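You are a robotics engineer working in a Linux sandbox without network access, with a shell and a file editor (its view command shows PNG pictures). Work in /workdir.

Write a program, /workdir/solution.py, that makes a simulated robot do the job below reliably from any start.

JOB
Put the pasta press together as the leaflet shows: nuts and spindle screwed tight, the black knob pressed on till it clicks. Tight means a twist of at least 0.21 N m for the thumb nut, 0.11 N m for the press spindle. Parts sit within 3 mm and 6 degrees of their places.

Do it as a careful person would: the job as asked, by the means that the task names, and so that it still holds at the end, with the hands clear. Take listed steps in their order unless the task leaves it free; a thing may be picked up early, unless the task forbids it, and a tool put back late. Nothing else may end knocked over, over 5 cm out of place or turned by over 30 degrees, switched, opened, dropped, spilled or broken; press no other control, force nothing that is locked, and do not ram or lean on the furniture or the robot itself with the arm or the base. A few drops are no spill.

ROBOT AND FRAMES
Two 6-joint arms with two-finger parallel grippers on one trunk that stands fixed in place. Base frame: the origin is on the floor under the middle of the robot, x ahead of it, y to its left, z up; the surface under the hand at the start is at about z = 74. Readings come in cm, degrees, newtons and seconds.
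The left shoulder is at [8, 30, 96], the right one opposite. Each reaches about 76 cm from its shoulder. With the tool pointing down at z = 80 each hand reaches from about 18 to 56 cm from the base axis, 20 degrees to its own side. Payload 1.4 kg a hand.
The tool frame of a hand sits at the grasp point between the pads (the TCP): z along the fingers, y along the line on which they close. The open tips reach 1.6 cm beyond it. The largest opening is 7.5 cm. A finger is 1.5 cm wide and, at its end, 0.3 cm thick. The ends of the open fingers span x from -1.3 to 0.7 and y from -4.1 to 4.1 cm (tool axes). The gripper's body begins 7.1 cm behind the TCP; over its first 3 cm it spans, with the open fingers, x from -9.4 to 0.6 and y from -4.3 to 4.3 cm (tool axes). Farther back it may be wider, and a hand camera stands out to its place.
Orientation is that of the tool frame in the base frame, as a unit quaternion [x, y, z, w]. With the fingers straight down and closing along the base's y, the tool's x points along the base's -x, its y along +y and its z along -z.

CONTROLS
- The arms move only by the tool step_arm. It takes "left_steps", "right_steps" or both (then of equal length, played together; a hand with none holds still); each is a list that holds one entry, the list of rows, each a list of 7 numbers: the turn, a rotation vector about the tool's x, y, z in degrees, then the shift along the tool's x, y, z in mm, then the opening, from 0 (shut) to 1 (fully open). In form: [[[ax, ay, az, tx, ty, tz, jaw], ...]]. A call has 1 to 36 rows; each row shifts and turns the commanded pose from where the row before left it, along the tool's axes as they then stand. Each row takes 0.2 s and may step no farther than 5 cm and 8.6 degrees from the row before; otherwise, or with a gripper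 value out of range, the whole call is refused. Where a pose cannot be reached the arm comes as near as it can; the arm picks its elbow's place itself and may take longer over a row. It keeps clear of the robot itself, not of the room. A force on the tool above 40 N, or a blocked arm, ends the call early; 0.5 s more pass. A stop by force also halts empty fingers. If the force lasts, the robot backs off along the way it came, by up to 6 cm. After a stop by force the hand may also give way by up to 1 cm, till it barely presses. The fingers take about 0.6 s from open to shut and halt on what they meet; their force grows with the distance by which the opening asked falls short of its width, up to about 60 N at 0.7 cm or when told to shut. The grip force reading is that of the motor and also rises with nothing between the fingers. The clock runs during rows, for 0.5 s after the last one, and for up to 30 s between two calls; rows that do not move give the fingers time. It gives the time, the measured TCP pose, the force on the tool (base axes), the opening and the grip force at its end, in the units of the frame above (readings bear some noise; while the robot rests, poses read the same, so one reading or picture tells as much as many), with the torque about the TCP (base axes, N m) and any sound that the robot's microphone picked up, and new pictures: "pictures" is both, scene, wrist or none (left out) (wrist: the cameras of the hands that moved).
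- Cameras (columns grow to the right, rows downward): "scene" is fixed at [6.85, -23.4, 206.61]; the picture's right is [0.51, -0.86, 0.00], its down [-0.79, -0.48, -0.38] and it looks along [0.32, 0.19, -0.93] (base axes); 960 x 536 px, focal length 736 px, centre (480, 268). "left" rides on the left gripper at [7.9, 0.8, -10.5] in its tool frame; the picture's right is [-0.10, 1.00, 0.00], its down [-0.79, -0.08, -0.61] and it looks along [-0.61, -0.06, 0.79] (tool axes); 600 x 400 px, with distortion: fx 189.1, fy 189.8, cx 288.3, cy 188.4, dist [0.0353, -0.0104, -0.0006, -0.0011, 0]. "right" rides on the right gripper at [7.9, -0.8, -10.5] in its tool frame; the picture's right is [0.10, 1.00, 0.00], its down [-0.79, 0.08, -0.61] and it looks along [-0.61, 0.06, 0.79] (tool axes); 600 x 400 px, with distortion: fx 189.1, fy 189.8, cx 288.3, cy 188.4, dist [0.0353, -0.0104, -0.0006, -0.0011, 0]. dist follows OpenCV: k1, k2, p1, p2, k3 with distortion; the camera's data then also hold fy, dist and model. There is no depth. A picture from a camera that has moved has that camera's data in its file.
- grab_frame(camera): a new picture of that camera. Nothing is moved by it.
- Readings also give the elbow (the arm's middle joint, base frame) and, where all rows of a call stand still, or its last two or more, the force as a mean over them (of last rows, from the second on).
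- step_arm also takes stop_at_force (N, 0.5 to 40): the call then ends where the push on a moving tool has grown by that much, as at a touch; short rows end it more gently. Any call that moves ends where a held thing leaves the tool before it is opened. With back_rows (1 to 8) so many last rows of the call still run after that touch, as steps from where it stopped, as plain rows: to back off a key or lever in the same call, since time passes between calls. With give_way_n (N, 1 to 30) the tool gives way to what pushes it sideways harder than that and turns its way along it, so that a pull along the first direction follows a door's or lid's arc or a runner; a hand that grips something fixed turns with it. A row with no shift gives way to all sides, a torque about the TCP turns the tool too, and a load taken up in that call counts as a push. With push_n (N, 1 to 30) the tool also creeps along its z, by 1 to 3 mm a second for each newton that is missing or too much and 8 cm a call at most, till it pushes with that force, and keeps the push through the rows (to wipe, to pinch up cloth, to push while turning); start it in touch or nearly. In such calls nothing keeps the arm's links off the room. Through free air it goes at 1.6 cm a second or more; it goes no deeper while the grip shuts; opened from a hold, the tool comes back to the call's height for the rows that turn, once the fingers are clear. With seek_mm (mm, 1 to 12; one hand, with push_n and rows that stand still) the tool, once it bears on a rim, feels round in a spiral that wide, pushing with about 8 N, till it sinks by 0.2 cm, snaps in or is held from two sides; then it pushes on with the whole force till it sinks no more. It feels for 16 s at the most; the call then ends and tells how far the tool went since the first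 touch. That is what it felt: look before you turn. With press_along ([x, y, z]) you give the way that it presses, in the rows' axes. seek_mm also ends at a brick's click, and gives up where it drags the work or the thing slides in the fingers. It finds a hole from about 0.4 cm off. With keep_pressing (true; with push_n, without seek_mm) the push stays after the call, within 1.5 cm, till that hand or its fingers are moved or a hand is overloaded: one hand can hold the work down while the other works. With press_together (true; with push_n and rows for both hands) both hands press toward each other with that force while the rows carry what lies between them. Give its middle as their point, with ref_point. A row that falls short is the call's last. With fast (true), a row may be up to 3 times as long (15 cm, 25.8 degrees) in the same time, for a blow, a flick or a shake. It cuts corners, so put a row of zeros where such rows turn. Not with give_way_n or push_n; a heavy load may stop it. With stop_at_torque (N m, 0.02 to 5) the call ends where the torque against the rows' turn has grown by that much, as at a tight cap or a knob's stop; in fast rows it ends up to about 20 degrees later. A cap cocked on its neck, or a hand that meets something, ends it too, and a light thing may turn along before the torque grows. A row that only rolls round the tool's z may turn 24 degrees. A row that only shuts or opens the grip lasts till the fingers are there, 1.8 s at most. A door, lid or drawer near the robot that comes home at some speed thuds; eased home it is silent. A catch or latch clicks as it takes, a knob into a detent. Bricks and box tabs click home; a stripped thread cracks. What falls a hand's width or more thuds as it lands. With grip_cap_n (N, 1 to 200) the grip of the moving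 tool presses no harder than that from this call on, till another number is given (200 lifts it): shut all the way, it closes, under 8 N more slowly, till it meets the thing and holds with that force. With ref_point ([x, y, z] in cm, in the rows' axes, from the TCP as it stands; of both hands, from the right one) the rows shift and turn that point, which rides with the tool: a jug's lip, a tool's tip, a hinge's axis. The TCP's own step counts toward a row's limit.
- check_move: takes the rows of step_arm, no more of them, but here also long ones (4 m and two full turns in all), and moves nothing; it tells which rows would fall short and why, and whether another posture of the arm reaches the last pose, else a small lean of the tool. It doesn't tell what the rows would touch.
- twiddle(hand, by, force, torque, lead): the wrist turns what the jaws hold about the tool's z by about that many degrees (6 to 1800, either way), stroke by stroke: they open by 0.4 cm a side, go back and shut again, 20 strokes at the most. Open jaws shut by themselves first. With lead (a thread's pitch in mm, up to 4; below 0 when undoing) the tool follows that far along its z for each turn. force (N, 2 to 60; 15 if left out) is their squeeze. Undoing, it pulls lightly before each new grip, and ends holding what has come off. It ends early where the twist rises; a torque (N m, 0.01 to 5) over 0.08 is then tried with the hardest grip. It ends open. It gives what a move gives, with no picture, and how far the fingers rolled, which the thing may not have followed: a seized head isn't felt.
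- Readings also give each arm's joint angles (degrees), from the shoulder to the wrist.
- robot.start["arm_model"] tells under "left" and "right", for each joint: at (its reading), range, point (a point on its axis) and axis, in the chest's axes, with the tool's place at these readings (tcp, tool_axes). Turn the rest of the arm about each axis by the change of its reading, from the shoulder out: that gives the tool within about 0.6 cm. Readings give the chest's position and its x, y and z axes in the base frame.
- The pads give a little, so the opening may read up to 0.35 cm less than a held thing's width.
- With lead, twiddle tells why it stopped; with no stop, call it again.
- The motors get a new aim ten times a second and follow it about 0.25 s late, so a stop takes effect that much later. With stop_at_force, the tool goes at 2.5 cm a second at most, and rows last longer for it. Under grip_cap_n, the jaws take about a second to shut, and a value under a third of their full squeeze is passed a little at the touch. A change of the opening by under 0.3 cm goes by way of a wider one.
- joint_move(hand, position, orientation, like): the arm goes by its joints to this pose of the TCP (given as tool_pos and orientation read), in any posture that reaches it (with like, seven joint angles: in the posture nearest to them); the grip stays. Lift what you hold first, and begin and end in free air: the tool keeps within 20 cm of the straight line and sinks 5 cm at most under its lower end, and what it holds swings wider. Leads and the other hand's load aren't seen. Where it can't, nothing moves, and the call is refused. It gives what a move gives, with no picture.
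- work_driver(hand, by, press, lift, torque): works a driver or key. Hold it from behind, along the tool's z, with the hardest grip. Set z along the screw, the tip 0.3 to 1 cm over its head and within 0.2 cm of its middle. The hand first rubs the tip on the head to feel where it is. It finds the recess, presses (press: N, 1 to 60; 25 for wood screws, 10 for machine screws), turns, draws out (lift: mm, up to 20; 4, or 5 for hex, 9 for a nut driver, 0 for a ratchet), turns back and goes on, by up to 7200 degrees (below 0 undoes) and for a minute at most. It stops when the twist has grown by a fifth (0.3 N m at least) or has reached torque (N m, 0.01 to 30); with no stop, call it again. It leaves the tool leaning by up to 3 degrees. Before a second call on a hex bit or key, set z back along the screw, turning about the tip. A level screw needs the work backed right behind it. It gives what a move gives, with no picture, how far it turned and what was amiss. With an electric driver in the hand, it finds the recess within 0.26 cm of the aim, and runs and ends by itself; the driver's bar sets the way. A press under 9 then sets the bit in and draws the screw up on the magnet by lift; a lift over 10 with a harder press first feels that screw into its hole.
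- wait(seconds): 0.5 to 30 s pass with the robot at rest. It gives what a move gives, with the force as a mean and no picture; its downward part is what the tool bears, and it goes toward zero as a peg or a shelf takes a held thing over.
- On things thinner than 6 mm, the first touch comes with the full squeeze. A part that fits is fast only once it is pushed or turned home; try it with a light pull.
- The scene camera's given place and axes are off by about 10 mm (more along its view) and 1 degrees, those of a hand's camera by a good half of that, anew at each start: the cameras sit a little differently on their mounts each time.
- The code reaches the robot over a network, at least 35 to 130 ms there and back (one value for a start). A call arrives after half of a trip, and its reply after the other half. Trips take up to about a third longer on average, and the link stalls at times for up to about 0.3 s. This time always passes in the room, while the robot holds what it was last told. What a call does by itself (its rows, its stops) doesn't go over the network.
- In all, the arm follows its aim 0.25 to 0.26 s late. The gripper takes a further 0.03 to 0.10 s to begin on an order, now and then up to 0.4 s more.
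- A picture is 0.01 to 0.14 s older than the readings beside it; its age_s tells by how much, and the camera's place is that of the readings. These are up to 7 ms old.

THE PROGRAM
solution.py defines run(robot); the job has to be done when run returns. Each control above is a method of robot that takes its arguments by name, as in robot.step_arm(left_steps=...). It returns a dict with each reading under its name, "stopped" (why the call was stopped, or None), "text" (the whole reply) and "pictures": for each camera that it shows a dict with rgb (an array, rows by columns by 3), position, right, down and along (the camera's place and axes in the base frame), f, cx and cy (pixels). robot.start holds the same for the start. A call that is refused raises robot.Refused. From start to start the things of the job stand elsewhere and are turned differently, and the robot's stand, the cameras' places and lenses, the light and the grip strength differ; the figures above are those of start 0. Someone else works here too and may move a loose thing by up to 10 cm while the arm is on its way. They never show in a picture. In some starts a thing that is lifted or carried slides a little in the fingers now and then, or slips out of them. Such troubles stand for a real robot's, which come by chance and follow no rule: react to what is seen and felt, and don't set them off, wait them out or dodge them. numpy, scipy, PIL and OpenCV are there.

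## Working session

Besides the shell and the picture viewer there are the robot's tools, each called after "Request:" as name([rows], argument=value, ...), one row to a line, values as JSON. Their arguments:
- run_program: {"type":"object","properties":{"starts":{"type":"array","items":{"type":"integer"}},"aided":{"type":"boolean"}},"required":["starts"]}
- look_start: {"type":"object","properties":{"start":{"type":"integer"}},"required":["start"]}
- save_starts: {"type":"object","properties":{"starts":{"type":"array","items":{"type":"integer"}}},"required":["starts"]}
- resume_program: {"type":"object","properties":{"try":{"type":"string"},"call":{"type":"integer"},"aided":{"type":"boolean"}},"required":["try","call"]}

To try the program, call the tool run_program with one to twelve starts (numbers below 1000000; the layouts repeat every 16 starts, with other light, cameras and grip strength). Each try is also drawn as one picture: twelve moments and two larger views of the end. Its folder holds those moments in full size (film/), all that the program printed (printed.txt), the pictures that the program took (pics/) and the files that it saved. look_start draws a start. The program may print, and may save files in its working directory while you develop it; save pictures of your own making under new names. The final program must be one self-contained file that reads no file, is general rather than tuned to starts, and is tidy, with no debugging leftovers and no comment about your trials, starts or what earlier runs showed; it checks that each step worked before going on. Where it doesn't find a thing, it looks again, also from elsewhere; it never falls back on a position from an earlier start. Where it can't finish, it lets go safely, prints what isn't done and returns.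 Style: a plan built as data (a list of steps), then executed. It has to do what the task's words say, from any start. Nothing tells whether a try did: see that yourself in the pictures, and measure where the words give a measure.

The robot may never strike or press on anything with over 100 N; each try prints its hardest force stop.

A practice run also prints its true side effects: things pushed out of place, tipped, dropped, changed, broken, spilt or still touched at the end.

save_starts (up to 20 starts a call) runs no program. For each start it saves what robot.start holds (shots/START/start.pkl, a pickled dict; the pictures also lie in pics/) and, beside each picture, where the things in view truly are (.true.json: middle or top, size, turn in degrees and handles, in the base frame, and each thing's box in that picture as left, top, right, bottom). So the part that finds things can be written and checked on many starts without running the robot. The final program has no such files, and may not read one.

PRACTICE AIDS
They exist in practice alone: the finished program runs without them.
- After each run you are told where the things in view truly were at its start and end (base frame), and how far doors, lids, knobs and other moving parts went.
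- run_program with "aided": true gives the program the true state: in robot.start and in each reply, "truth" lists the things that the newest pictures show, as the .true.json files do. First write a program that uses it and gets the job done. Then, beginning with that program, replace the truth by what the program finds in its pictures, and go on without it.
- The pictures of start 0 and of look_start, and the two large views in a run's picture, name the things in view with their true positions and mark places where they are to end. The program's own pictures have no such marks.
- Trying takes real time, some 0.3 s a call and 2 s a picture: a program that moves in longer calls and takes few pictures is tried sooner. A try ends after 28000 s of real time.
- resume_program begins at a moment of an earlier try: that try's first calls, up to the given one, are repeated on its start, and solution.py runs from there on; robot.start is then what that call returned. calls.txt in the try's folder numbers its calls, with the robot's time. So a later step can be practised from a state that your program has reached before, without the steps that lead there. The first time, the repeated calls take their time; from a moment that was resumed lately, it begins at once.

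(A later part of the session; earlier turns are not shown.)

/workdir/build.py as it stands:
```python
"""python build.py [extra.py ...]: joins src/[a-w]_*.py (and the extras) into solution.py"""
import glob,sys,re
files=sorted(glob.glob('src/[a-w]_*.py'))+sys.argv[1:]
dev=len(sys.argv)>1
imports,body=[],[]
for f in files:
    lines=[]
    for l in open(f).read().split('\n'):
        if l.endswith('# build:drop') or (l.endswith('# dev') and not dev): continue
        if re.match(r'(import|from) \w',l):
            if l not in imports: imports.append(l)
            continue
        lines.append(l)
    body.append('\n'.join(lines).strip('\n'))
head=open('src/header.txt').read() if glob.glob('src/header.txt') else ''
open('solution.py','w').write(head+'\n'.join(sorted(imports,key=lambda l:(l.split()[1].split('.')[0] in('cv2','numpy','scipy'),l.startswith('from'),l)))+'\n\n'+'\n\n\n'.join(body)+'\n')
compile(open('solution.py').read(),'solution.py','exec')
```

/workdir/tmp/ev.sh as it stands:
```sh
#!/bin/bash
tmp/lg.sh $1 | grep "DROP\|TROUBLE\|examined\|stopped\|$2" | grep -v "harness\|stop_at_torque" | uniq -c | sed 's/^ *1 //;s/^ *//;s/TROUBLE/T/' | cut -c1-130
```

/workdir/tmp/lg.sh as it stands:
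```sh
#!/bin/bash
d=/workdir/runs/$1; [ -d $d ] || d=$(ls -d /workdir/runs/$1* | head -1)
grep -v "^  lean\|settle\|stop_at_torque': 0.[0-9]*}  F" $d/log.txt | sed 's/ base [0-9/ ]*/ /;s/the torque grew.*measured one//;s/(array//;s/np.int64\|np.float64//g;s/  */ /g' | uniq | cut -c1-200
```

```bash
cd /workdir; ps aux | grep python | head; cat tmp/fk.sh; cat src/g_plan.py src/h_hands.py
```

```text
agent    11556  0.0  0.0   4320  2656 ?        S    15:06   0:00 grep python
#!/bin/bash
cd /workdir; export OMP_NUM_THREADS=1; (timeout 560 python tmp/fake.py 0,1,2,3,4,5,6,7 v > tmp/f0.txt 2>&1 &  timeout 560 python tmp/fake.py 8,9,10,11,12,13,14,15 v > tmp/f1.txt 2>&1; wait); grep -h -E "calls|FAIL|RAISE|Error|LIMIT" tmp/f0.txt tmp/f1.txt | uniq | cut -c1-150 | head -40
from f_find import *  # build:drop
from functools import cache
from scipy.spatial.distance import cdist

JOINT_LEVER = np.array([0.9, 0.9, 0.7, 0.45, 0.3, 0.2])
ESCAPES = [UP] + [turn("z", yaw) @ [0.85, 0.0, 0.5] for yaw in range(0, 360, 45)]
LIMB_RADIUS = 4.0
BALL = unit(np.array([(x, y, z) for x in (-1, 0, 1) for y in (-1, 0, 1) for z in (-1, 0, 1)], float))


class Trouble(Exception):
    """A step did not work out."""


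def hand_solids(opening):
    return PALM + BOOM + [Hull([(x, side * (opening / 2 + y), z) for z, near, far, thick in JAW_LEVELS[k:k + 2]
                                for x in (near, far) for y in (0, thick)], HIDDEN)
                          for k in range(len(JAW_LEVELS) - 1) for side in (-1, 1)]


def joint_margin(q):
    """Degrees left to the nearest joint limit; a nearly straight elbow counts as one."""
    return -np.inf if q is None else min((q - JOINT_RANGE[:, 0]).min(), (JOINT_RANGE[:, 1] - q).min(), q[2] - 26.0)


def pinch_pose(point, heading, lean):
    return tool_pose(point, heading, lean) @ frame(p=-PINCH)


class Space:
    """The room that one hand has, with what it holds, among the things and the other hand."""

    def __init__(self, world, arm, opening, without=(), other_poses=None):
        other = world.arms[OTHER[arm.hand]]
        things = [thing for thing in world.known() if thing not in without]
        self.arm, self.solids = arm, hand_solids(opening)
        self.load = [(thing.kind, thing.local) for thing in things if thing.parent is arm.tool]
        own = np.vstack([solid.corners for solid in self.solids])
        self.corners = np.vstack([own] + [apply(local, SKIN[kind]) for kind, local in self.load])
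        self.behind_tips = own[own[:, 2] < 0]
        self.points = np.vstack([np.zeros((0, 3))] + [apply(thing.pose, SKIN[thing.kind]) for thing in things
                                                      if thing.parent is not arm.tool])
        self.walls = [(thing.solids[0], inv(thing.pose)) for thing in things if thing.kind == "leaflet"]
        poses, cloud = [other.tool.pose] if other_poses is None else other_poses, skin(hand_solids(7.5), 2.0)
        self.rival = np.vstack([np.zeros((0, 3))] + [apply(pose, cloud) for pose in poses]
                               + [point + LIMB_RADIUS * BALL for pose in poses for point in other.limbs(pose)])

    def clearance(self, pose, enough=3.0):
        """The narrowest gap, in cm, with the tool at this pose."""
        corners, limbs = apply(pose, self.corners), self.arm.limbs(pose)
        gap = min(enough, corners[:, 2].min() + 0.9, apply(pose, self.behind_tips)[:, 2].min() - 0.5, limbs[:, 2].min() - LIMB_RADIUS)
        gap = min(gap, self.arm.gap_to_trunk(pose))
        for wall, T in self.walls:
            gap = min(gap, wall.distance(apply(T, corners)).min(), wall.distance(apply(T, limbs)).min() - LIMB_RADIUS)
        for cloud, berth in ((self.points, 0.0), (self.rival, 2.0)):
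            gap = min(gap, cdist(limbs, cloud).min(initial=np.inf) - LIMB_RADIUS - berth)
            for solids, local in [(self.solids, np.eye(4))] + [(SHAPES[kind], local) for kind, local in self.load]:
                points = apply(inv(pose @ local), cloud)
                reach = (points * points).sum(1)
                for solid in solids:
                    near = reach - 2 * points @ solid.centre < (solid.radius + max(gap, 0) + berth) ** 2 - solid.centre @ solid.centre
                    if near.any():
                        gap = min(gap, solid.distance(points[near]).min() - berth)
        return gap

    def easiest(self, goals, rise, failed=()):
        """Among tool poses, the one with most room and reach, and unlike those that failed: its cost, and that pose."""
        arm, best = self.arm, (np.inf, None)
        for goal in goals:
            poses = [shifted(goal, up * UP) for up in (0, rise / 2, rise)]
            margin = min(joint_margin(arm.joints_for(pose)) for pose in poses)
            if margin > 2 and (gap := min(map(self.clearance, poses))) > -0.28:
                askew = abs(wrap(heading_of(goal) - arm.bearing(goal[:3, 3]))) / 200 + abs(goal[2, 1])
                alike = sum(np.exp(-np.sum(untwist(inv(pose) @ goal) ** 2 / variances(25, 2))) for pose in failed)
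                best = min(best, ((0.7 / (gap + 0.3) + 10 / margin + askew) * 1.5 ** alike, goal), key=lambda option: option[0])
        return best

    def free_spot(self):
        """A place on the table, away from all things and so near the arm that the hand can lean either way."""
        handy = apply(self.arm.parent.pose, (37, -24 * SIDE[self.arm.hand], TABLE_Z)) * [1, 1, 0]
        shifts = square(14, 2) * [0.35, 1, 0]
        room = cdist(handy + shifts, self.points * [1, 1, 0]).min(1)
        return handy + shifts[np.argmax(np.minimum(room, 12) - 0.2 * np.linalg.norm(shifts, axis=1))]

    def escape(self, pose):
        """Poses that lead from a tight place upward into the open, always towards more room."""
        way = [pose]
        while len(way) < 9 and self.clearance(way[-1]) < 2.3:
            steps = [shifted(way[-1], step) for step in ESCAPES]
            steps = [step for step in steps if joint_margin(self.arm.joints_for(step)) > 1]
            room = [self.clearance(step) + 0.3 * (step[2, 3] - way[-1][2, 3]) for step in steps]
            if max(room, default=-np.inf) < self.clearance(way[-1]):
                break
            way.append(steps[np.argmax(room)])
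        return way

    def route(self, goal):
        """Stretches of joint waypoints to a pose, each with its pace: out of the present place, across and in."""
        arm = self.arm
        out, into = self.escape(arm.tool.pose), self.escape(goal)
        tight = [(pose[:3, 3], self.clearance(pose)) for pose in (out[-1], into[-1])]

        def clear(way, berth):
            for a, b in zip(way, way[1:]):
                line = np.linspace(a, b, 2 + int(np.abs(b - a) @ JOINT_LEVER / (berth + 0.5)))[1:]
                for q in line[np.argsort(np.arange(1, len(line) + 1) * 0.618 % 1)]:
                    pose = arm.pose_at(q)
                    need = min([berth] + [gap - 0.3 + 0.08 * berth * np.linalg.norm(pose[:3, 3] - p) for p, gap in tight])
                    if self.clearance(pose, need) < need:
                        return False
            return True

        def legs(pose):
            home, back, front = unit(np.array([arm.root() - pose[:3, 3], pose[:3, 0], -arm.parent.pose[:3, 0]]) * [1, 1, 0])
            for up in (0, 3, 6, 10, 14, 19):
                for aside in (0, 4 * home, 9 * home, 15 * home, 4 * back, 9 * back, 8 * front):
                    way = [arm.joints_for(shifted(pose, part * (up * UP + aside))) for part in (0, 0.25, 0.5, 0.75, 1)]
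                    if way[0] is not None and min(map(joint_margin, way)) >= min(1, joint_margin(way[0])):
                        yield way

        exits, entries = list(legs(out[-1])) or [[arm.joints]], list(legs(into[-1]))
        pairs = sorted(((i, j) for i in range(len(exits)) for j in range(len(entries))), key=lambda pair: np.linalg.norm(
            np.diff(exits[pair[0]] + entries[pair[1]][::-1], axis=0) * JOINT_LEVER, axis=1).sum())
        for berth in (2.5, 1.4, 0.7):
            open_exit, open_entry = (cache(lambda k, ways=ways: clear(ways[k], berth)) for ways in (exits, entries))
            for i, j in pairs:
                if open_exit(i) and open_entry(j) and clear([exits[i][-1], entries[j][-1]], berth):
                    return [([arm.joints_for(pose) for pose in out[1:]], 0.8), (exits[i] + entries[j][::-1], berth + 0.3),
                            ([arm.joints_for(pose) for pose in into[-2::-1]], 0.8)]
        raise Trouble(f"the {arm.hand} hand has no clear way")


def viewpoint(world, space, picture, targets, eyes, hiding=()):
    """The tool pose that best shows the target points, among eyes given as (place, merit)."""
    arm, options = space.arm, []
    bodies = [(thing.solids, thing.pose) for thing in world.known()] + list(hiding)
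    for eye, merit in eyes:
        distance = np.linalg.norm(targets - eye, axis=1)
        unhidden = cast(bodies, eye, unit(targets - eye))[0] > distance - 4.0
        for heading in arm.bearing(eye) + np.arange(-90, 91, 15):
            for lean in range(-15, 76, 15):
                pose = tool_pose(eye, heading, lean) @ frame(p=-arm.camera.local[:3, 3])
                seen = apply(inv(pose @ arm.camera.local), targets)
                shown = unhidden & (seen[:, 2] > 0) & picture.shows(picture.project(seen), 25)
                if shown.mean() > 0.4 and joint_margin(arm.joints_for(pose)) > 8:
                    shown &= np.isinf(cast([(space.solids, pose)], eye, unit(targets - eye))[0])
                    options.append((merit + 2 * shown.mean() + unit(seen)[:, 2].mean(), pose))
    for _, pose in sorted(options, key=lambda option: -option[0]):
        if space.clearance(pose) >= 2.5:
            return pose
    raise Trouble(f"the {arm.hand} hand has no place to look from")
from g_plan import *  # build:drop
import re
from contextlib import suppress
from itertools import islice

FULL_OPENING, NEARLY_SHUT = 7.5, 0.2
MOST_ROWS = 36
STIFFNESS = np.array([80.0, 80.0, 80.0, 10.0, 10.0, 10.0])
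FRICTION = np.array([0.22, 0.65, 0.33, 0.3, 0.28, 0.27])
QUIVER = FRICTION * [2.2, 1.6, -2.2, -2.4, 2.4, 2.4]
RUN_UP = np.array([0.3, 0.4, 0.4, 0.6, 0.6, 0.6])


class Hands:
    """Moves the soft arms to true poses, and feeds every reading and picture to the world."""

    def __init__(self, robot, world):
        self.robot, self.world, self.views, self.gripped, self.heard = robot, world, {}, {}, ""
        self.drag = {hand: [0.08] for hand in SIDE}
        self.take(robot.start)
        self.jaw = {hand: arm.opening for hand, arm in world.arms.items()}
        self.command = {hand: arm.read for hand, arm in world.arms.items()}
        self.accepted = dict(self.command)
        for hand, arm in world.arms.items():
            arm.camera.local = inv(arm.read) @ Picture(robot.start["pictures"][hand]).given
            self.views[hand] = View(arm, robot.start["pictures"][hand])

    def take(self, reply):
        self.reply = reply
        for hand, arm in self.world.arms.items():
            read = frame(Rotation.from_quat(reply[hand + "_orientation"]).as_matrix(), reply[hand + "_tool_pos"])
            arm.follow(read, np.delete(reply[hand + "_joint angles"], 2), reply[hand + "_opening"])
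        return reply

    def rows(self, hand, aim):
        """The rows that take the commanded pose to an aim, rounded as the robot rounds them."""
        step = untwist(inv(self.command[hand]) @ aim)
        count = 1 + int(max(np.linalg.norm(step[3:]) / 4.5, np.degrees(np.linalg.norm(step[:3])) / 8.0))
        for left in range(count, 0, -1):
            step = untwist(inv(self.command[hand]) @ aim) / left
            degrees, mm = np.degrees(step[:3]).round(2), (10 * step[3:]).round(1)
            self.command[hand] = self.command[hand] @ twist(np.r_[np.radians(degrees), mm / 10])
            yield [*degrees.tolist(), *mm.tolist(), float(np.clip(self.jaw[hand] / FULL_OPENING, 0, 1))]

    def play(self, hand, aims, **options):
        """Command one pose after the other. Returns why the arm stopped early, if it did."""
        rows = (row for aim in aims for row in self.rows(hand, aim))
        while batch := list(islice(rows, MOST_ROWS)):
            if stopped := self.send({hand: batch}, **options):
                return stopped
        return None

    def send(self, rows, **options):
        """One call of the robot, with rows for one hand or both. Returns why it ended early, if it did."""
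        try:
            reply = self.take(self.robot.step_arm(**{hand + "_steps": [rows[hand]] for hand in rows}, **options))
        except self.robot.Refused as refusal:
            self.command = dict(self.accepted)
            raise Trouble(f"a move was refused: {refusal}") from refusal
        self.heard += " ".join(re.findall("heard: .*", reply["text"]))
        stopped = reply["stopped"] or ("a pose was out of reach" if "out of reach" in reply["text"] else None)
        if stopped:
            self.command.update({hand: self.world.arms[hand].read for hand in (SIDE if reply["stopped"] else rows)})
        self.accepted = dict(self.command)
        for hand, arm in self.world.arms.items():
            for thing in self.world.held(hand):
                if arm.opening < 0.4 * self.gripped[hand]:
                    thing.put(thing.pose, 0, 0)
                    thing.known = False
                    raise Trouble(f"the {thing.kind} slipped out of the fingers")
        if "leant on" in reply["text"]:
            raise Trouble("an arm touched something")
        return stopped

    def hold(self, hand, thing):
        arm = self.world.arms[hand]
        thing.put(thing.pose, 2.0, 0.15, arm.tool)
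        thing.handled, self.gripped[hand] = True, arm.opening

    def set_jaw(self, hand, opening, **options):
        self.jaw[hand] = opening
        self.play(hand, [self.command[hand]] * 2, **options)

    def snap(self, *hands):
        self.send({hand: list(self.rows(hand, self.command[hand])) for hand in hands}, pictures="wrist")
        self.views.update({hand: View(self.world.arms[hand], self.reply["pictures"][hand]) for hand in hands})
        return [self.views[hand] for hand in hands]

    def aim(self, hand, joints, push=0.0):
        """The command under which the arm rests at these joint angles, bears its load and pushes down with it."""
        tool, points, axes = forward(hand, joints)
        middle, lift = PINCH, -push
        for thing in self.world.held(hand):
            middle, lift = apply(thing.local, MARK[thing.kind] * UP / 2), WEIGHT[thing.kind] - push
        torque = (np.cross((apply(tool, middle) - points) / 100, lift * UP) * axes).sum(1)
        return forward(hand, joints + np.degrees(torque / STIFFNESS))[0]

    def follow(self, hand, waypoints, pace=3.0, push=0.0, quiver=0.0, **options):
        """Run through joint waypoints at about `pace` cm a row. Friction is met by leading each joint, or by a quiver."""
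        corners = np.array([self.world.arms[hand].joints_now()] + list(waypoints))
        fine = np.vstack([corners[:1]] + [np.linspace(a, b, 2 + int(np.abs(b - a).max() / 3))[1:] for a, b in zip(corners, corners[1:])])
        poses = [forward(hand, q)[0] for q in fine]
        steps = np.array([untwist(inv(a) @ b) for a, b in zip(poses, poses[1:])])
        cost = np.maximum(np.linalg.norm(steps[:, 3:], axis=1) / pace, np.degrees(np.linalg.norm(steps[:, :3], axis=1)) / min(6.0, 8 * pace))
        clock = np.r_[0, np.cumsum(cost + 1e-9)]
        times = np.linspace(0, clock[-1], 2 + int(clock[-1]))
        path = np.column_stack([np.interp(times, clock, column) for column in fine.T])
        drags = [np.zeros(6)]
        for change in np.diff(path, axis=0):
            drags.append(np.clip(drags[-1] + change / 0.15, -1, 1))
        led = path[1:] + FRICTION * drags[1:] * (1 - 0.6 * quiver)
        if quiver:
            led = [q + quiver * (-1) ** k * QUIVER for k, q in enumerate([*led, led[-1], led[-1]])] + [led[-1]]
        return self.play(hand, [self.aim(hand, q, push) for q in led], **options)

    def reach(self, hand, pose):
        joints = self.world.arms[hand].joints_for(pose)
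        if joint_margin(joints) < -8:
            raise Trouble(f"the {hand} hand does not reach")
        return joints

    def glide(self, hand, *poses, pace=1.0, **options):
        """Move in straight lines through true poses."""
        waypoints = []
        for a, b in zip((self.world.arms[hand].tool.pose,) + poses, poses):
            step = untwist(inv(a) @ b)
            count = 1 + int(np.linalg.norm(step * [10, 10, 10, 1, 1, 1]))
            waypoints += [self.reach(hand, a @ twist(step * (k + 1) / count)) for k in range(count)]
        return self.follow(hand, waypoints, pace, **options)

    def learn_miss(self, hand, joints, scatter):
        """Allow from now on for how far the tool came to rest off its goal, unless that is its usual scatter."""
        miss = untwist(inv(forward(hand, joints)[0]) @ self.world.arms[hand].read)
        note("    settle miss", scatter, forward(hand, joints)[0][:3, :3] @ miss[3:] * 10, np.degrees(miss[:3]))  # dev
        size = np.linalg.norm(miss[3:])
        self.command[hand] = self.accepted[hand] = self.command[hand] @ twist(miss * size / (size + scatter))

    def sink_to(self, hand, pose):
        """Come down slowly to a pose in free air, each joint from the side that it keeps when the tool sinks on."""
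        goal, near, far = (self.reach(hand, shifted(pose, up * UP)) for up in (0, 0.6, 1.1))
        if not self.follow(hand, [far + np.where(far > goal + 0.02, RUN_UP, -RUN_UP), near, goal], pace=0.18):
            self.learn_miss(hand, goal, scatter=0.15)

    def travel(self, hand, goal):
        """Go to a pose by a clear way."""
        arm = self.world.arms[hand]
        space = Space(self.world, arm, max(arm.opening, self.jaw[hand]))
        for waypoints, pace in space.route(goal):
            if waypoints and (stopped := self.follow(hand, waypoints, pace)):
                raise Trouble(f"the {hand} hand was stopped on its way: {stopped}")
        self.learn_miss(hand, self.reach(hand, goal), scatter=1.0)
```

```bash
cd /workdir; cat src/i_eyes.py src/f_find.py
```

```text
from h_hands import *  # build:drop

# Places for the left hand, mirrored for the right one: position, heading and lean.
LOOKOUTS = [((32, 23, 96), -12, 0), ((44, 17, 95.5), -15, 18), ((44, 28, 95), 5, 15)]
FURTHER_LOOKOUTS = [((55, 26, 96), -30, 25), ((50, 38, 95), 10, 15), ((35, 36, 95), 10, 0), ((34, 15, 96), -35, 3)]
REST = ((36, 30, 96), 0, 15)


def station(hand, position, heading, lean):
    x, y, z = position
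    return tool_pose((x, -SIDE[hand] * y - 3, z), -SIDE[hand] * heading, lean)


def rests(thing, azimuths=range(0, 360, 12), propped=False):
    """The poses in which a part may be met on the table. One that has been in a hand may have fallen over."""
    upright = frame(p=STAND_FLOOR * UP * (thing.kind == "spindle"))
    tilts = FALLEN_TILTS.get(thing.kind, []) * thing.handled + (PROPPED_TILTS if propped else [])
    return (turned(upright, TURN_PERIOD.get(thing.kind, 0), 8)
            + [resting(thing.kind, towards, tilt) for tilt in tilts for towards in ([0] if tilt == 180 else azimuths)])


def rests_nearby(world, thing):
    """The poses that a fallen part may have about where it was found."""
    middle, azimuths = apply(thing.pose, MIDDLE[thing.kind]), azimuth(thing.pose[:3, 2]) + np.arange(0, 360, 20)
    poses = [shifted(rest, [*middle[:2], floor.z]) for floor in floors(thing)
             if -1 < middle[2] - floor.z < 7 and (np.abs(middle[:2]) < floor.reach).all()
             for rest in rests(thing, azimuths, propped=floor is TABLE and world.gap(thing, thing.pose) < 0.8)]
    return [pose for pose in poses if world.gap(thing, pose) > -0.55] or [thing.pose]


class Eyes:
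    """Finds the things with the hands' cameras and keeps track of them."""

    def __init__(self, hands):
        self.hands, self.world = hands, hands.world

    def survey(self, shift):
        """Find the base, the leaflet and the parts, from high above them all."""
        world, hands = self.world, self.hands
        views = list(hands.views.values())
        for lookout in LOOKOUTS:
            for hand in SIDE:
                hands.follow(hand, [inverse(hand, shifted(station(hand, *lookout), shift))])
                hands.jaw[hand] = max(hands.jaw[hand] - 3.5, NEARLY_SHUT)
            views += hands.snap(*SIDE)
        found = find_base(world, views[:2] + views[4:6]) or find_base(world, views)
        hands.take(hands.reply)
        if not found:
            raise Trouble("the base of the press is not in sight")
        self.refit(views)
        found = scan(world, views[2:], "leaflet's foot", turned(np.eye(4), 60, 3), 2.0)
        if not found or found[0][0] < 0.22:
            raise Trouble("the leaflet is not in sight")
        world.things["leaflet"].known = True
        world.things["leaflet"].put(found[0][1], 0, 0)
        self.find_missing(views)

    def refit(self, views):
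        for view in views:
            self.world.recall(view)
            self.world.fit(view)
        self.hands.take(self.hands.reply)

    def missing(self):
        return [thing for thing in self.world.loose() if not thing.known]

    def find_missing(self, views):
        things = self.world.things
        for thing in self.missing():
            if find_thing(self.world, views, thing, rests(thing)) and thing.kind == "spindle" and not thing.handled:
                things["stand"].known = True
                things["stand"].put(frame(p=thing.pose[:3, 3] * [1, 1, 0]), (0, 0, 10), (0.2, 0.2, 0))
            note("  find", thing.kind, thing.known, thing.pose[:3, 3], thing.pose[:3, 2], getattr(thing, "debug", ""))  # dev
        left, right = things["left nut"], things["right nut"]
        if right.known and not left.mounted and (not left.known or left.pose[1, 3] < right.pose[1, 3]):
            things.update({"left nut": right, "right nut": left})
        self.refit(views)

    def search(self):
        """Go over the table for the parts whose places are not known, from more and more sides."""
        views, fallen = [], [thing for thing in self.missing() if thing.handled]
        for lookouts in (LOOKOUTS, FURTHER_LOOKOUTS):
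            if not self.missing():
                break
            for hand in SIDE:
                self.park(hand)
                self.hands.jaw[hand] = NEARLY_SHUT
            for lookout in lookouts:
                for hand in SIDE:
                    with suppress(Trouble):
                        self.hands.travel(hand, shifted(self.world.trunk.pose @ station(hand, *lookout), self.world.random.uniform(-1, 1, 3)))
                views += self.look(*SIDE)
            self.find_missing(views)
        for thing in fallen:
            if thing.known and thing.kind in FALLEN_TILTS:
                self.examine(thing)

    def examine(self, thing):
        """Tell from close by how a fallen part lies: from above along which line, from its side which end is which."""
        world, middle = self.world, apply(thing.pose, MIDDLE[thing.kind])
        poses = rests_nearby(world, thing)
        merits = np.zeros(len(poses))
        for slants in [(25, 40, 55)] + [(62, 70)] * (180 in FALLEN_TILTS[thing.kind]):
            hand = self.inspect(middle, slants, across=thing.pose[:3, 2] * [1, 1, 0] * merits.any())
            thing.known = False
            views = self.look(hand)
            thing.known = True
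            for k, pose in enumerate(poses):
                thing.put_on_table(pose)
                merits[k] += merit(world, views, thing)
            note("  merits", merits)  # dev
            thing.put_on_table(poses[merits.argmax()])
            thing.known = world.fit(views[0], need=thing, least=0.5)
            if not thing.known:
                break
        note("  examined", thing.known, thing.pose[:3, 3], thing.pose[:3, 2], views[0].support[thing])  # dev
        dev_look(self, views)  # dev

    def look(self, *hands, tries=1):
        """Take new pictures and learn from them."""
        for thing in self.world.known():
            if thing.parent is not None:
                thing.loosen_in_hand(1.2, 0.06)
            elif thing.kind in WEIGHT:
                thing.loosen_on_table(0.5, 0.02 if thing.mounted else 0.04)
        views = self.hands.snap(*hands)
        for view in views:
            self.world.fit(view, tries=tries)
            if any(find_slid(self.world, view, thing) for thing in self.world.held(view.arm.hand)):
                tries = 5
        dev_look(self, views)  # dev
        return views

    def check_around(self, hand, thing):
        """See that a part and its neighbours still are where they were."""
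        view, = self.look(hand)
        for other in self.world.loose():
            if other.known and np.linalg.norm(other.pose[:3, 3] - thing.pose[:3, 3]) < 25:
                share = agreement(other, view.support)
                other.known = share > 0.45 if other is thing else share > 0.25 or not view.in_sight(other)
                if not other.known:
                    other.missed_at.append(other.pose[:3, 3])
                    raise Trouble(f"the {other.kind} is not seen where it was")

    def observe(self, hand, middle, kind, work):
        """Place a hand to watch, from the side, what the other one does at a point in the given poses."""
        corners = box(*zip(SKIN[kind].min(0) - 1, SKIN[kind].max(0) + 1), ROOM).corners
        targets = np.vstack([middle + corners, [(0, 0, 6), (-5, -8, 1), (-5, 8, 1)]])
        eyes = [(middle + turn("z", a) @ [-r, 0, up], abs(np.sin(np.radians(a - heading_of(work[0])))) - r / 15)
                for a in SIDE[hand] * np.arange(0, 91, 15) for r, up in ((17, 7), (21, 8), (25, 9), (29, 9), (34, 9))]
        self.hands.jaw[hand] = NEARLY_SHUT
        space = Space(self.world, self.world.arms[hand], 0, other_poses=work + [self.world.arms[OTHER[hand]].tool.pose])
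        self.hands.travel(hand, viewpoint(self.world, space, self.hands.views[hand].picture, targets, eyes))

    def inspect(self, point, slants=(22, 28, 35), across=(0, 0, 0)):
        """Place the nearer hand to look down on a point, at a right angle to a line if one is given. Returns that hand."""
        arm = min(self.world.arms.values(), key=lambda arm: np.linalg.norm(arm.root() - point))
        sides = [(turn("z", arm.bearing(point) + aside) @ turn("y", -slant) @ UP, slant / 20 + abs(aside) / 100)
                 for aside in range(-100, 101, 20) for slant in slants]
        eyes = [(point + distance * side, -cost - 3 * abs(side @ across)) for side, cost in sides for distance in (13, 16)]
        self.park(OTHER[arm.hand])
        self.hands.jaw[arm.hand] = NEARLY_SHUT
        picture = self.hands.views[arm.hand].picture
        self.hands.travel(arm.hand, viewpoint(self.world, Space(self.world, arm, 0), picture, point + square(1, 1), eyes))
        return arm.hand

    def park(self, hand):
        rest = self.world.trunk.pose @ station(hand, *REST)
        if np.linalg.norm(rest[:3, 3] - self.world.arms[hand].tool.pose[:3, 3]) > 2:
            self.hands.travel(hand, rest)
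from e_world import *  # build:drop

from collections import namedtuple

TILE, LEAST_SCORE = 8.0, 0.33
# What a part may lie on: its height, how far it reaches from the press's axis along x and y, and its paint.
Floor = namedtuple("Floor", "z reach paint")
TABLE, LEDGES = Floor(0.0, np.inf, ROOM), [Floor(1.35, (5.7, 9.2), GREEN), Floor(16.0, (2.0, 7.1), RED)]


def backdrop(world, view, floor):
    """Which pixels show neither the hand nor a known thing above a floor, and which look like that floor or the table."""
    picture, tool, eye = view.picture, view.camera @ inv(view.arm.camera.local), view.camera[:3, 3]
    bodies = [(thing.solids, thing.pose) for thing in world.known()] + [(PALM, tool)]
    bodies += [(FINGERS[side], tool @ frame(p=(0, side * view.reading[2] / 2, 0))) for side in (-1, 1)]
    grid = np.stack(np.meshgrid(*(np.arange(1.5, n, 4) for n in picture.size)), -1)
    rays = picture.rays(grid.reshape(-1, 2)) @ view.camera[:3, :3].T
    depth, _, owner = cast(bodies, eye, rays)
    free = (owner < 0) | (eye[2] + np.minimum(depth, 999) * rays[:, 2] < floor.z + 0.1)
    free = cv2.resize(free.reshape(grid.shape[:2]).astype(np.float32), picture.size.tolist())
    return np.pad(free[2:-2, 2:-2], 2), picture.score[[ROOM, floor.paint]].max(0)


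def square(half, step):
    line = np.arange(-half, half + step / 2, step)
    return np.stack(np.meshgrid(line, line, 0.0), -1).reshape(-1, 3)


def evidence(view, free, ground, kind, pose, shifts, width):
    """For a pose under each shift: how well the picture shows the outline, and what share of it is in sight."""
    picture, paint = view.picture, PAINT[kind]
    outline = Outline(picture, view.camera, [(SHAPES[kind], pose)], [0])
    if paint in SCORED:
        outline.keep(outline.inner == paint)
    if len(outline.body) < 12 or not picture.shows(outline.pixel, 7).all():
        return np.zeros((2, len(shifts)))
    outline.keep(slice(None, None, 1 + len(outline.body) // 90))
    pixels = picture.project(np.float32(outline.seen) + np.float32(shifts @ view.camera[:3, :3])[:, None])
    out = np.float32(width * outline.normal)
    if paint in SCORED:
        score = sample(picture.score[paint], pixels - out) - sample(picture.score[paint], pixels + out)
    else:
        jump, ripple = (np.abs(sample(picture.rgb, pixels + d) - sample(picture.rgb, pixels - d)) @ np.ones(3, np.float32)
                        for d in (out, out[:, ::-1] * np.float32([1, -1])))
        within = pixels + np.float32(0.3 * (outline.pixel.mean(0) - outline.pixel))
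        greyer = sample(picture.grey, within) * sample(free, within) * sample(picture.score[ROOM], pixels + out)
        score = np.maximum(jump - ripple, 0) / (jump + 25.0) + 0.4 * greyer
    alone = np.maximum(0.3 + 0.7 * sample(ground, pixels + 2 * out), outline.outer != ROOM)
    sight = sample(free, pixels - out)
    return np.array([(np.maximum(score, 0) * alone * sight).mean(1), sight.mean(1)])


def apart(found):
    """The best of each cluster among (score, pose), best first."""
    best = []
    for score, pose in sorted(found, key=lambda entry: -entry[0])[:200]:
        if all(np.linalg.norm(pose[:3, 3] - other[:3, 3]) > 2.0 for _, other in best):
            best.append((score, pose))
    return best


def sweep(world, view, free, ground, kind, rests, width, floor):
    """Slide a thing's outline over a floor, in each of its resting poses, as one view sees it."""
    picture, to_camera = view.picture, inv(view.camera)
    hint = picture.score[PAINT[kind]] if PAINT[kind] in SCORED else cv2.dilate(1 - picture.score[ROOM], np.ones((11, 11)))
    hint = cv2.blur(hint * free, (7, 7))
    tiles = apply(world.trunk.pose, [(x, y, 0) for x in np.arange(20, 78, TILE) for y in np.arange(-52, 53, TILE)])
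    for tile in tiles * [1, 1, 0] + floor.z * UP:
        grid = square(0.55 * TILE, 1.3 * width * max(apply(to_camera, tile)[2], 15.0) / picture.focal[0])
        grid = grid[(np.abs(tile + grid)[:, :2] < floor.reach).all(1)]
        for rest in rests if len(grid) else ():
            marks = apply(to_camera, tile + grid + apply(rest, MARK[kind]))
            pixels = picture.project(marks)
            likely = grid[(marks[:, 2] > 5) & (np.linalg.norm(marks, axis=1) < 55) & picture.shows(pixels, 6)
                          & (sample(hint, pixels[None])[0] > 0.25)]
            if len(likely):
                middle = likely.mean(0)
                score, sight = evidence(view, free, ground, kind, shifted(rest, tile + middle), likely - middle, width)
                score /= np.maximum(sight, 0.75)
                yield score.max(), shifted(rest, tile + likely[score.argmax()])


def scan(world, views, kind, rests, width=1.6, floor=TABLE):
    """Likely poses of a thing on a floor, scored by all the views together, best first."""
    sights = [(view, *backdrop(world, view, floor)) for view in views]
    found, shifts = [], square(0.45, 0.15)
    for first in sights:
        for _, pose in apart(sweep(world, *first, kind, rests, width, floor))[:3]:
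            score, sight = sum(evidence(*each, kind, pose, shifts, width) for each in sights)
            score /= sight + 0.5
            found.append((score.max(), shifted(pose, shifts[score.argmax()])))
    return apart(found)


def turned(rest, period, step):
    return [frame(turn("z", yaw)) @ rest for yaw in np.arange(-period / 2, period / 2, step)] or [rest]


def find_base(world, views):
    """Tie each arm to the press's base. Returns whether both have seen it."""
    base = world.things["base"]
    for hand in ("right", "left"):
        arm, found, base.known = world.arms[hand], [], False
        for view in views:
            if view.arm is arm and not arm.tied:
                world.recall(view)
                found += [(score, view, inv(view.camera) @ pose)
                          for score, pose in scan(world, [view], "base", turned(np.eye(4), 180, 10), 4.0)[:1]]
        base.known = True
        for _, view, seen in sorted(found, key=lambda entry: -entry[0]):
            world.recall(view)
            if not world.arms[OTHER[hand]].tied:
                world.trunk.put(inv(view.camera @ seen) @ world.trunk.pose, (0.2, 0.2, 10), (8, 8, 0.5))
            arm.tied = world.fit(view, world.guess(view, base, seen), tries=3, need=base)
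            if arm.tied:
                break
    return all(arm.tied for arm in world.arms.values())


def floors(thing):
    return [TABLE] + LEDGES * (thing.handled and thing.kind in ("nut", "knob"))


def find_thing(world, views, thing, rests):
    """Look for a thing, and take the first place that the views bear out. Where it was missed comes last."""
    thing.known = False
    found = apart((score * 0.75 ** sum(np.linalg.norm(pose[:3, 3] - place) < 2 for place in thing.missed_at), pose)
                  for floor in floors(thing) for score, pose in scan(world, views, thing.kind, rests, floor=floor)
                  if score > LEAST_SCORE and max(world.gap(thing, shifted(pose, up * UP)) for up in (0, 3)) > -0.6)
    for score, pose in found[:3]:
        thing.known = True
        thing.put_on_table(pose)
        for view in sorted(views, key=lambda v: np.linalg.norm(v.camera[:3, 3] - pose[:3, 3])) if thing.known else ():
            world.recall(view)
            if world.fit(view, need=thing):
                thing.debug = (round(float(score), 2), [round(float(s), 2) for s, p in found if p is not pose][:2], view.support[thing])  # dev
                return True
        thing.known = False
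    return False


def merit(world, views, thing):
    """How well the views would bear out a thing about where it is put; the world is left as it was."""
    return agreement(thing, *(world.settle(view, np.zeros(len(world.cov)), ())[2] for view in views))


def find_among(world, views, thing, poses):
    """Take the pose, among some, that the views bear out best, if they bear out any."""
    thing.known, merits = True, []
    for pose in poses:
        thing.put(pose, 2.5, 0.2)
        merits.append(merit(world, views, thing))
    note("  among", np.round(merits, 2))  # dev
    thing.put(poses[np.argmax(merits)], 2.5, 0.2)
    for view in views:
        world.fit(view)
    supports = [view.support for view in views]
    thing.known = agreement(thing, *supports) > 0.5 or max(agreement(thing, support) for support in supports) > 0.65


def find_slid(world, view, thing):
    """Whether a hand's own view fits its load much better elsewhere between the pads. If so, that is taken."""
    share, cov = agreement(thing, view.support), world.cov.copy()
    if share > 0.8 or not view.in_sight(thing):
        return False
    thing.loosen_in_hand(6.0, 0.4)
    if world.fit(view, tries=3, need=thing, least=max(share + 0.18, 0.5)):
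        note("  SLID", round(float(share), 2), round(float(agreement(thing, view.support)), 2))  # dev
        return True
    world.cov = cov
    return False
```

```bash
cd /workdir; grep -n "time" tmp/fake.py | head; for s in 0 6; do echo == $s; tmp/ev.sh 039_start$s "grip\|seen\|disc"; done; grep -h "settle expect" runs/039_*/log.txt | awk '{print $(NF-1), $NF}' | sort -k1,1 -k2,2n | awk '{a[$1]=a[$1]" "$2} END {for (k in a) print k, a[k]}' | cut -c1-1500
```

```text
68:    f,e=make(S); t0=time.time(); out=[]
70:        task=step.task(e,step); t1=time.time(); m.note('==',step.words)
71:        ok=accomplish(task,step.words); out.append(f'{i}:{(task.hand or "-")[0]}{time.time()-t1:.0f}')
73:    print(S,'calls',f.n,'pics',f.pics,'robot s',round(f.t),'cpu',round(time.time()-t0),'margin',round(f.worst,1),*out,flush=True)
== 0
grip 3.83 left 50 -30.0 0.0 True [-0.77 0. -0.64] [-0.87 0. -0.5 ]
DROP die [-2.71 7.34 10.14]
examined True [-10.67 15.53 0. ] [0. 0. 1.] ((71), (88))
grip 3.95 left 50 -30.0 0.0 True [-0.77 0. -0.64] [-0.87 0. -0.5 ]
seen True [-0.01 -0.08 4.95] [0.79 0.04]
grip 3.14 left 55 -0.01 0.0 True [-0.82 0. -0.57] [-0.82 0. -0.57]
seen True [ 0.1 -0.03 5.68] [ 0.03 -0.05]
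grip 3.82 left 40 -9.93 0.0 True [-0.64 -0. -0.77] [-0.64 0. -0.77]
DROP piston [-0.48 6.05 18.08]
6 T the piston is nowhere in sight
== 6
grip 3.89 left 50 -40.0 0.0 True [-0.77 0. -0.64] [-0.87 0. -0.5 ]
seen True [ 0.04 -0.02 5.06] [-0.55 0.07]
grip 3.03 left 55 -14.98 0.0 True [-0.82 0. -0.57] [-0.82 0. -0.57]
seen True [ 0.1 -0.02 5.66] [ 0.36 -0.06]
grip 4.14 left 35 -24.99 0.0 True [-0.57 -0. -0.82] [-0.57 0. -0.82]
DROP piston [-7.01 10.13 17.95]
examined True [-13.91 16.93 2.7 ] [ 0.7 -0.59 -0.41] ((87), (102))
grip 10.64 left 120 -39.93 -87.17 False [-0.1 0. -0.99] [-0.5 0. -0.87]
examined True [-13.02 33.49 2.28] [ 0.04 -1. 0. ] ((87), (106))
T the piston lay so that it had to be turned first
grip 5.44 left 55 -87.82 0.0 True [ 0.57 -0. -0.82] [-0.82 0. -0.57]
disc 1.3888149 1.2299393
grip 4.07 right 35 88.2 90.0 True [-0.57 -0. -0.82] [-0.57 0. -0.82]
DROP yoke [-4.79 -6.43 20.31]
grip 4.35 right 35 88.91 90.0 True [-0.57 -0. -0.82] [-0.57 0. -0.82]
seen True [-0.04 -0.09 14.19] [ 0.19 -0.04]
grip 1.99 right 30 -15.0 30.68 True [-0.5 0. -0.87] [-0.5 0. -0.87]
DROP spindle [ 0.08 -10.61 18.85]
examined True [ 1.59 -12.11 1.4 ] [0.98 0.18 0. ] ((96), (135))
grip 10.99 right 115 10.29 -268.39 False [-0.42 0.09 -0.9 ] [-0.42 0. -0.91]
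examined True [-12.24 -24.41 1.4 ] [-0.02 1. 0. ] ((123), (163))
T the spindle lay so that it had to be turned first
grip 3.47 right 60 -268.64 30.67 True [ 0.5 -0.09 -0.86] [-0.87 0. -0.5 ]
seen True [-0.3 -0.23 11.34] [2.09 1.77]
seen False [ 0.22 -0.1 12.53] [-0.15 1.33]
T the spindle does not rest in its place
seen True [ 0.29 -0.05 12.53] [-0.01 1.5 ]
seen False [-0.02 -0. 15.52] [-0.14 -0.29]
examined True [16.18 5.93 0.49] [-0.72 0.27 0.64] ((37), (55))
T no hand has room to take the spindle
seen True [16.17 5.98 0.5 ] [-41.25 14.35]
seen True [ 0.43 0.06 17.07] [5.49 6.03]
T the spindle is not seen where it was
seen True [-0.23 -0.05 13.97] [ 0.08 -2.99]
seen False [ 0.4 0.01 17.12] [6.29 5.79]
examined True [-16.95 7.24 1.4 ] [-0.53 -0.85 0. ] ((90), (147))
grip 3.53 left 65 -121.7 -39.15 True [ 0.42 -0. -0.91] [-0.91 0. -0.42]
seen True [-0.12 0.15 12.55] [ 0.68 -0.84]
7 T the fingers missed the spindle
0.5  0.02 0.04 0.05 0.05 0.05 0.05 0.06 0.06 0.06 0.07 0.07 0.07 0.07 0.08 0.08 0.08 0.08 0.08 0.08 0.09 0.09 0.09 0.09 0.09 0.1 0.1 0.1 0.1 0.1 0.1 0.1 0.11 0.11 0.11 0.11 0.11 0.11 0.11 0.11 0.12 0.12 0.12 0.12 0.12 0.12 0.13 0.13 0.13 0.13 0.13 0.13 0.13 0.14 0.14 0.14 0.15 0.15 0.15 0.16 0.16 0.16 0.16 0.16 0.16 0.17 0.17 0.17 0.18 0.19 0.19 0.21 0.22 0.26 0.32 0.33
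1.2  0.03 0.05 0.05 0.06 0.06 0.07 0.07 0.07 0.07 0.07 0.08 0.08 0.09 0.09 0.09 0.09 0.1 0.1 0.1 0.1 0.1 0.1 0.1 0.1 0.11 0.11 0.11 0.11 0.11 0.11 0.11 0.11 0.12 0.12 0.12 0.12 0.12 0.12 0.13 0.13 0.13 0.13 0.14 0.14 0.14 0.14 0.14 0.14 0.14 0.14 0.14 0.15 0.15 0.15 0.15 0.16 0.16 0.16 0.16 0.16 0.16 0.16 0.17 0.17 0.17 0.17 0.17 0.17 0.17 0.17 0.17 0.18 0.18 0.18 0.19 0.19 0.19 0.19 0.19 0.2 0.2 0.2 0.21 0.21 0.21 0.21 0.21 0.22 0.22 0.22 0.22 0.22 0.22 0.22 0.22 0.22 0.23 0.23 0.23 0.23 0.23 0.23 0.24 0.24 0.24 0.25 0.25 0.25 0.25 0.25 0.26 0.26 0.26 0.26 0.26 0.27 0.27 0.27 0.27 0.27 0.28 0.28 0.28 0.28 0.28 0.29 0.3 0.31 0.32 0.32 0.32 0.33 0.33 0.34 0.35 0.35 0.35 0.36 0.36 0.36 0.37 0.37 0.38 0.39 0.41 0.42 0.44 0.44 0.51 0.58 0.69 0.83
```

```bash
cd /workdir; cp -r src old/src_040; python build.py; grep -n -E "note\(|dev_|debug|# dev" solution.py; wc solution.py; python -c "import solution" && echo ok; python -m pyflakes solution.py 2>/dev/null | head
```

```text
 1937 11760 97441 solution.py
ok
```

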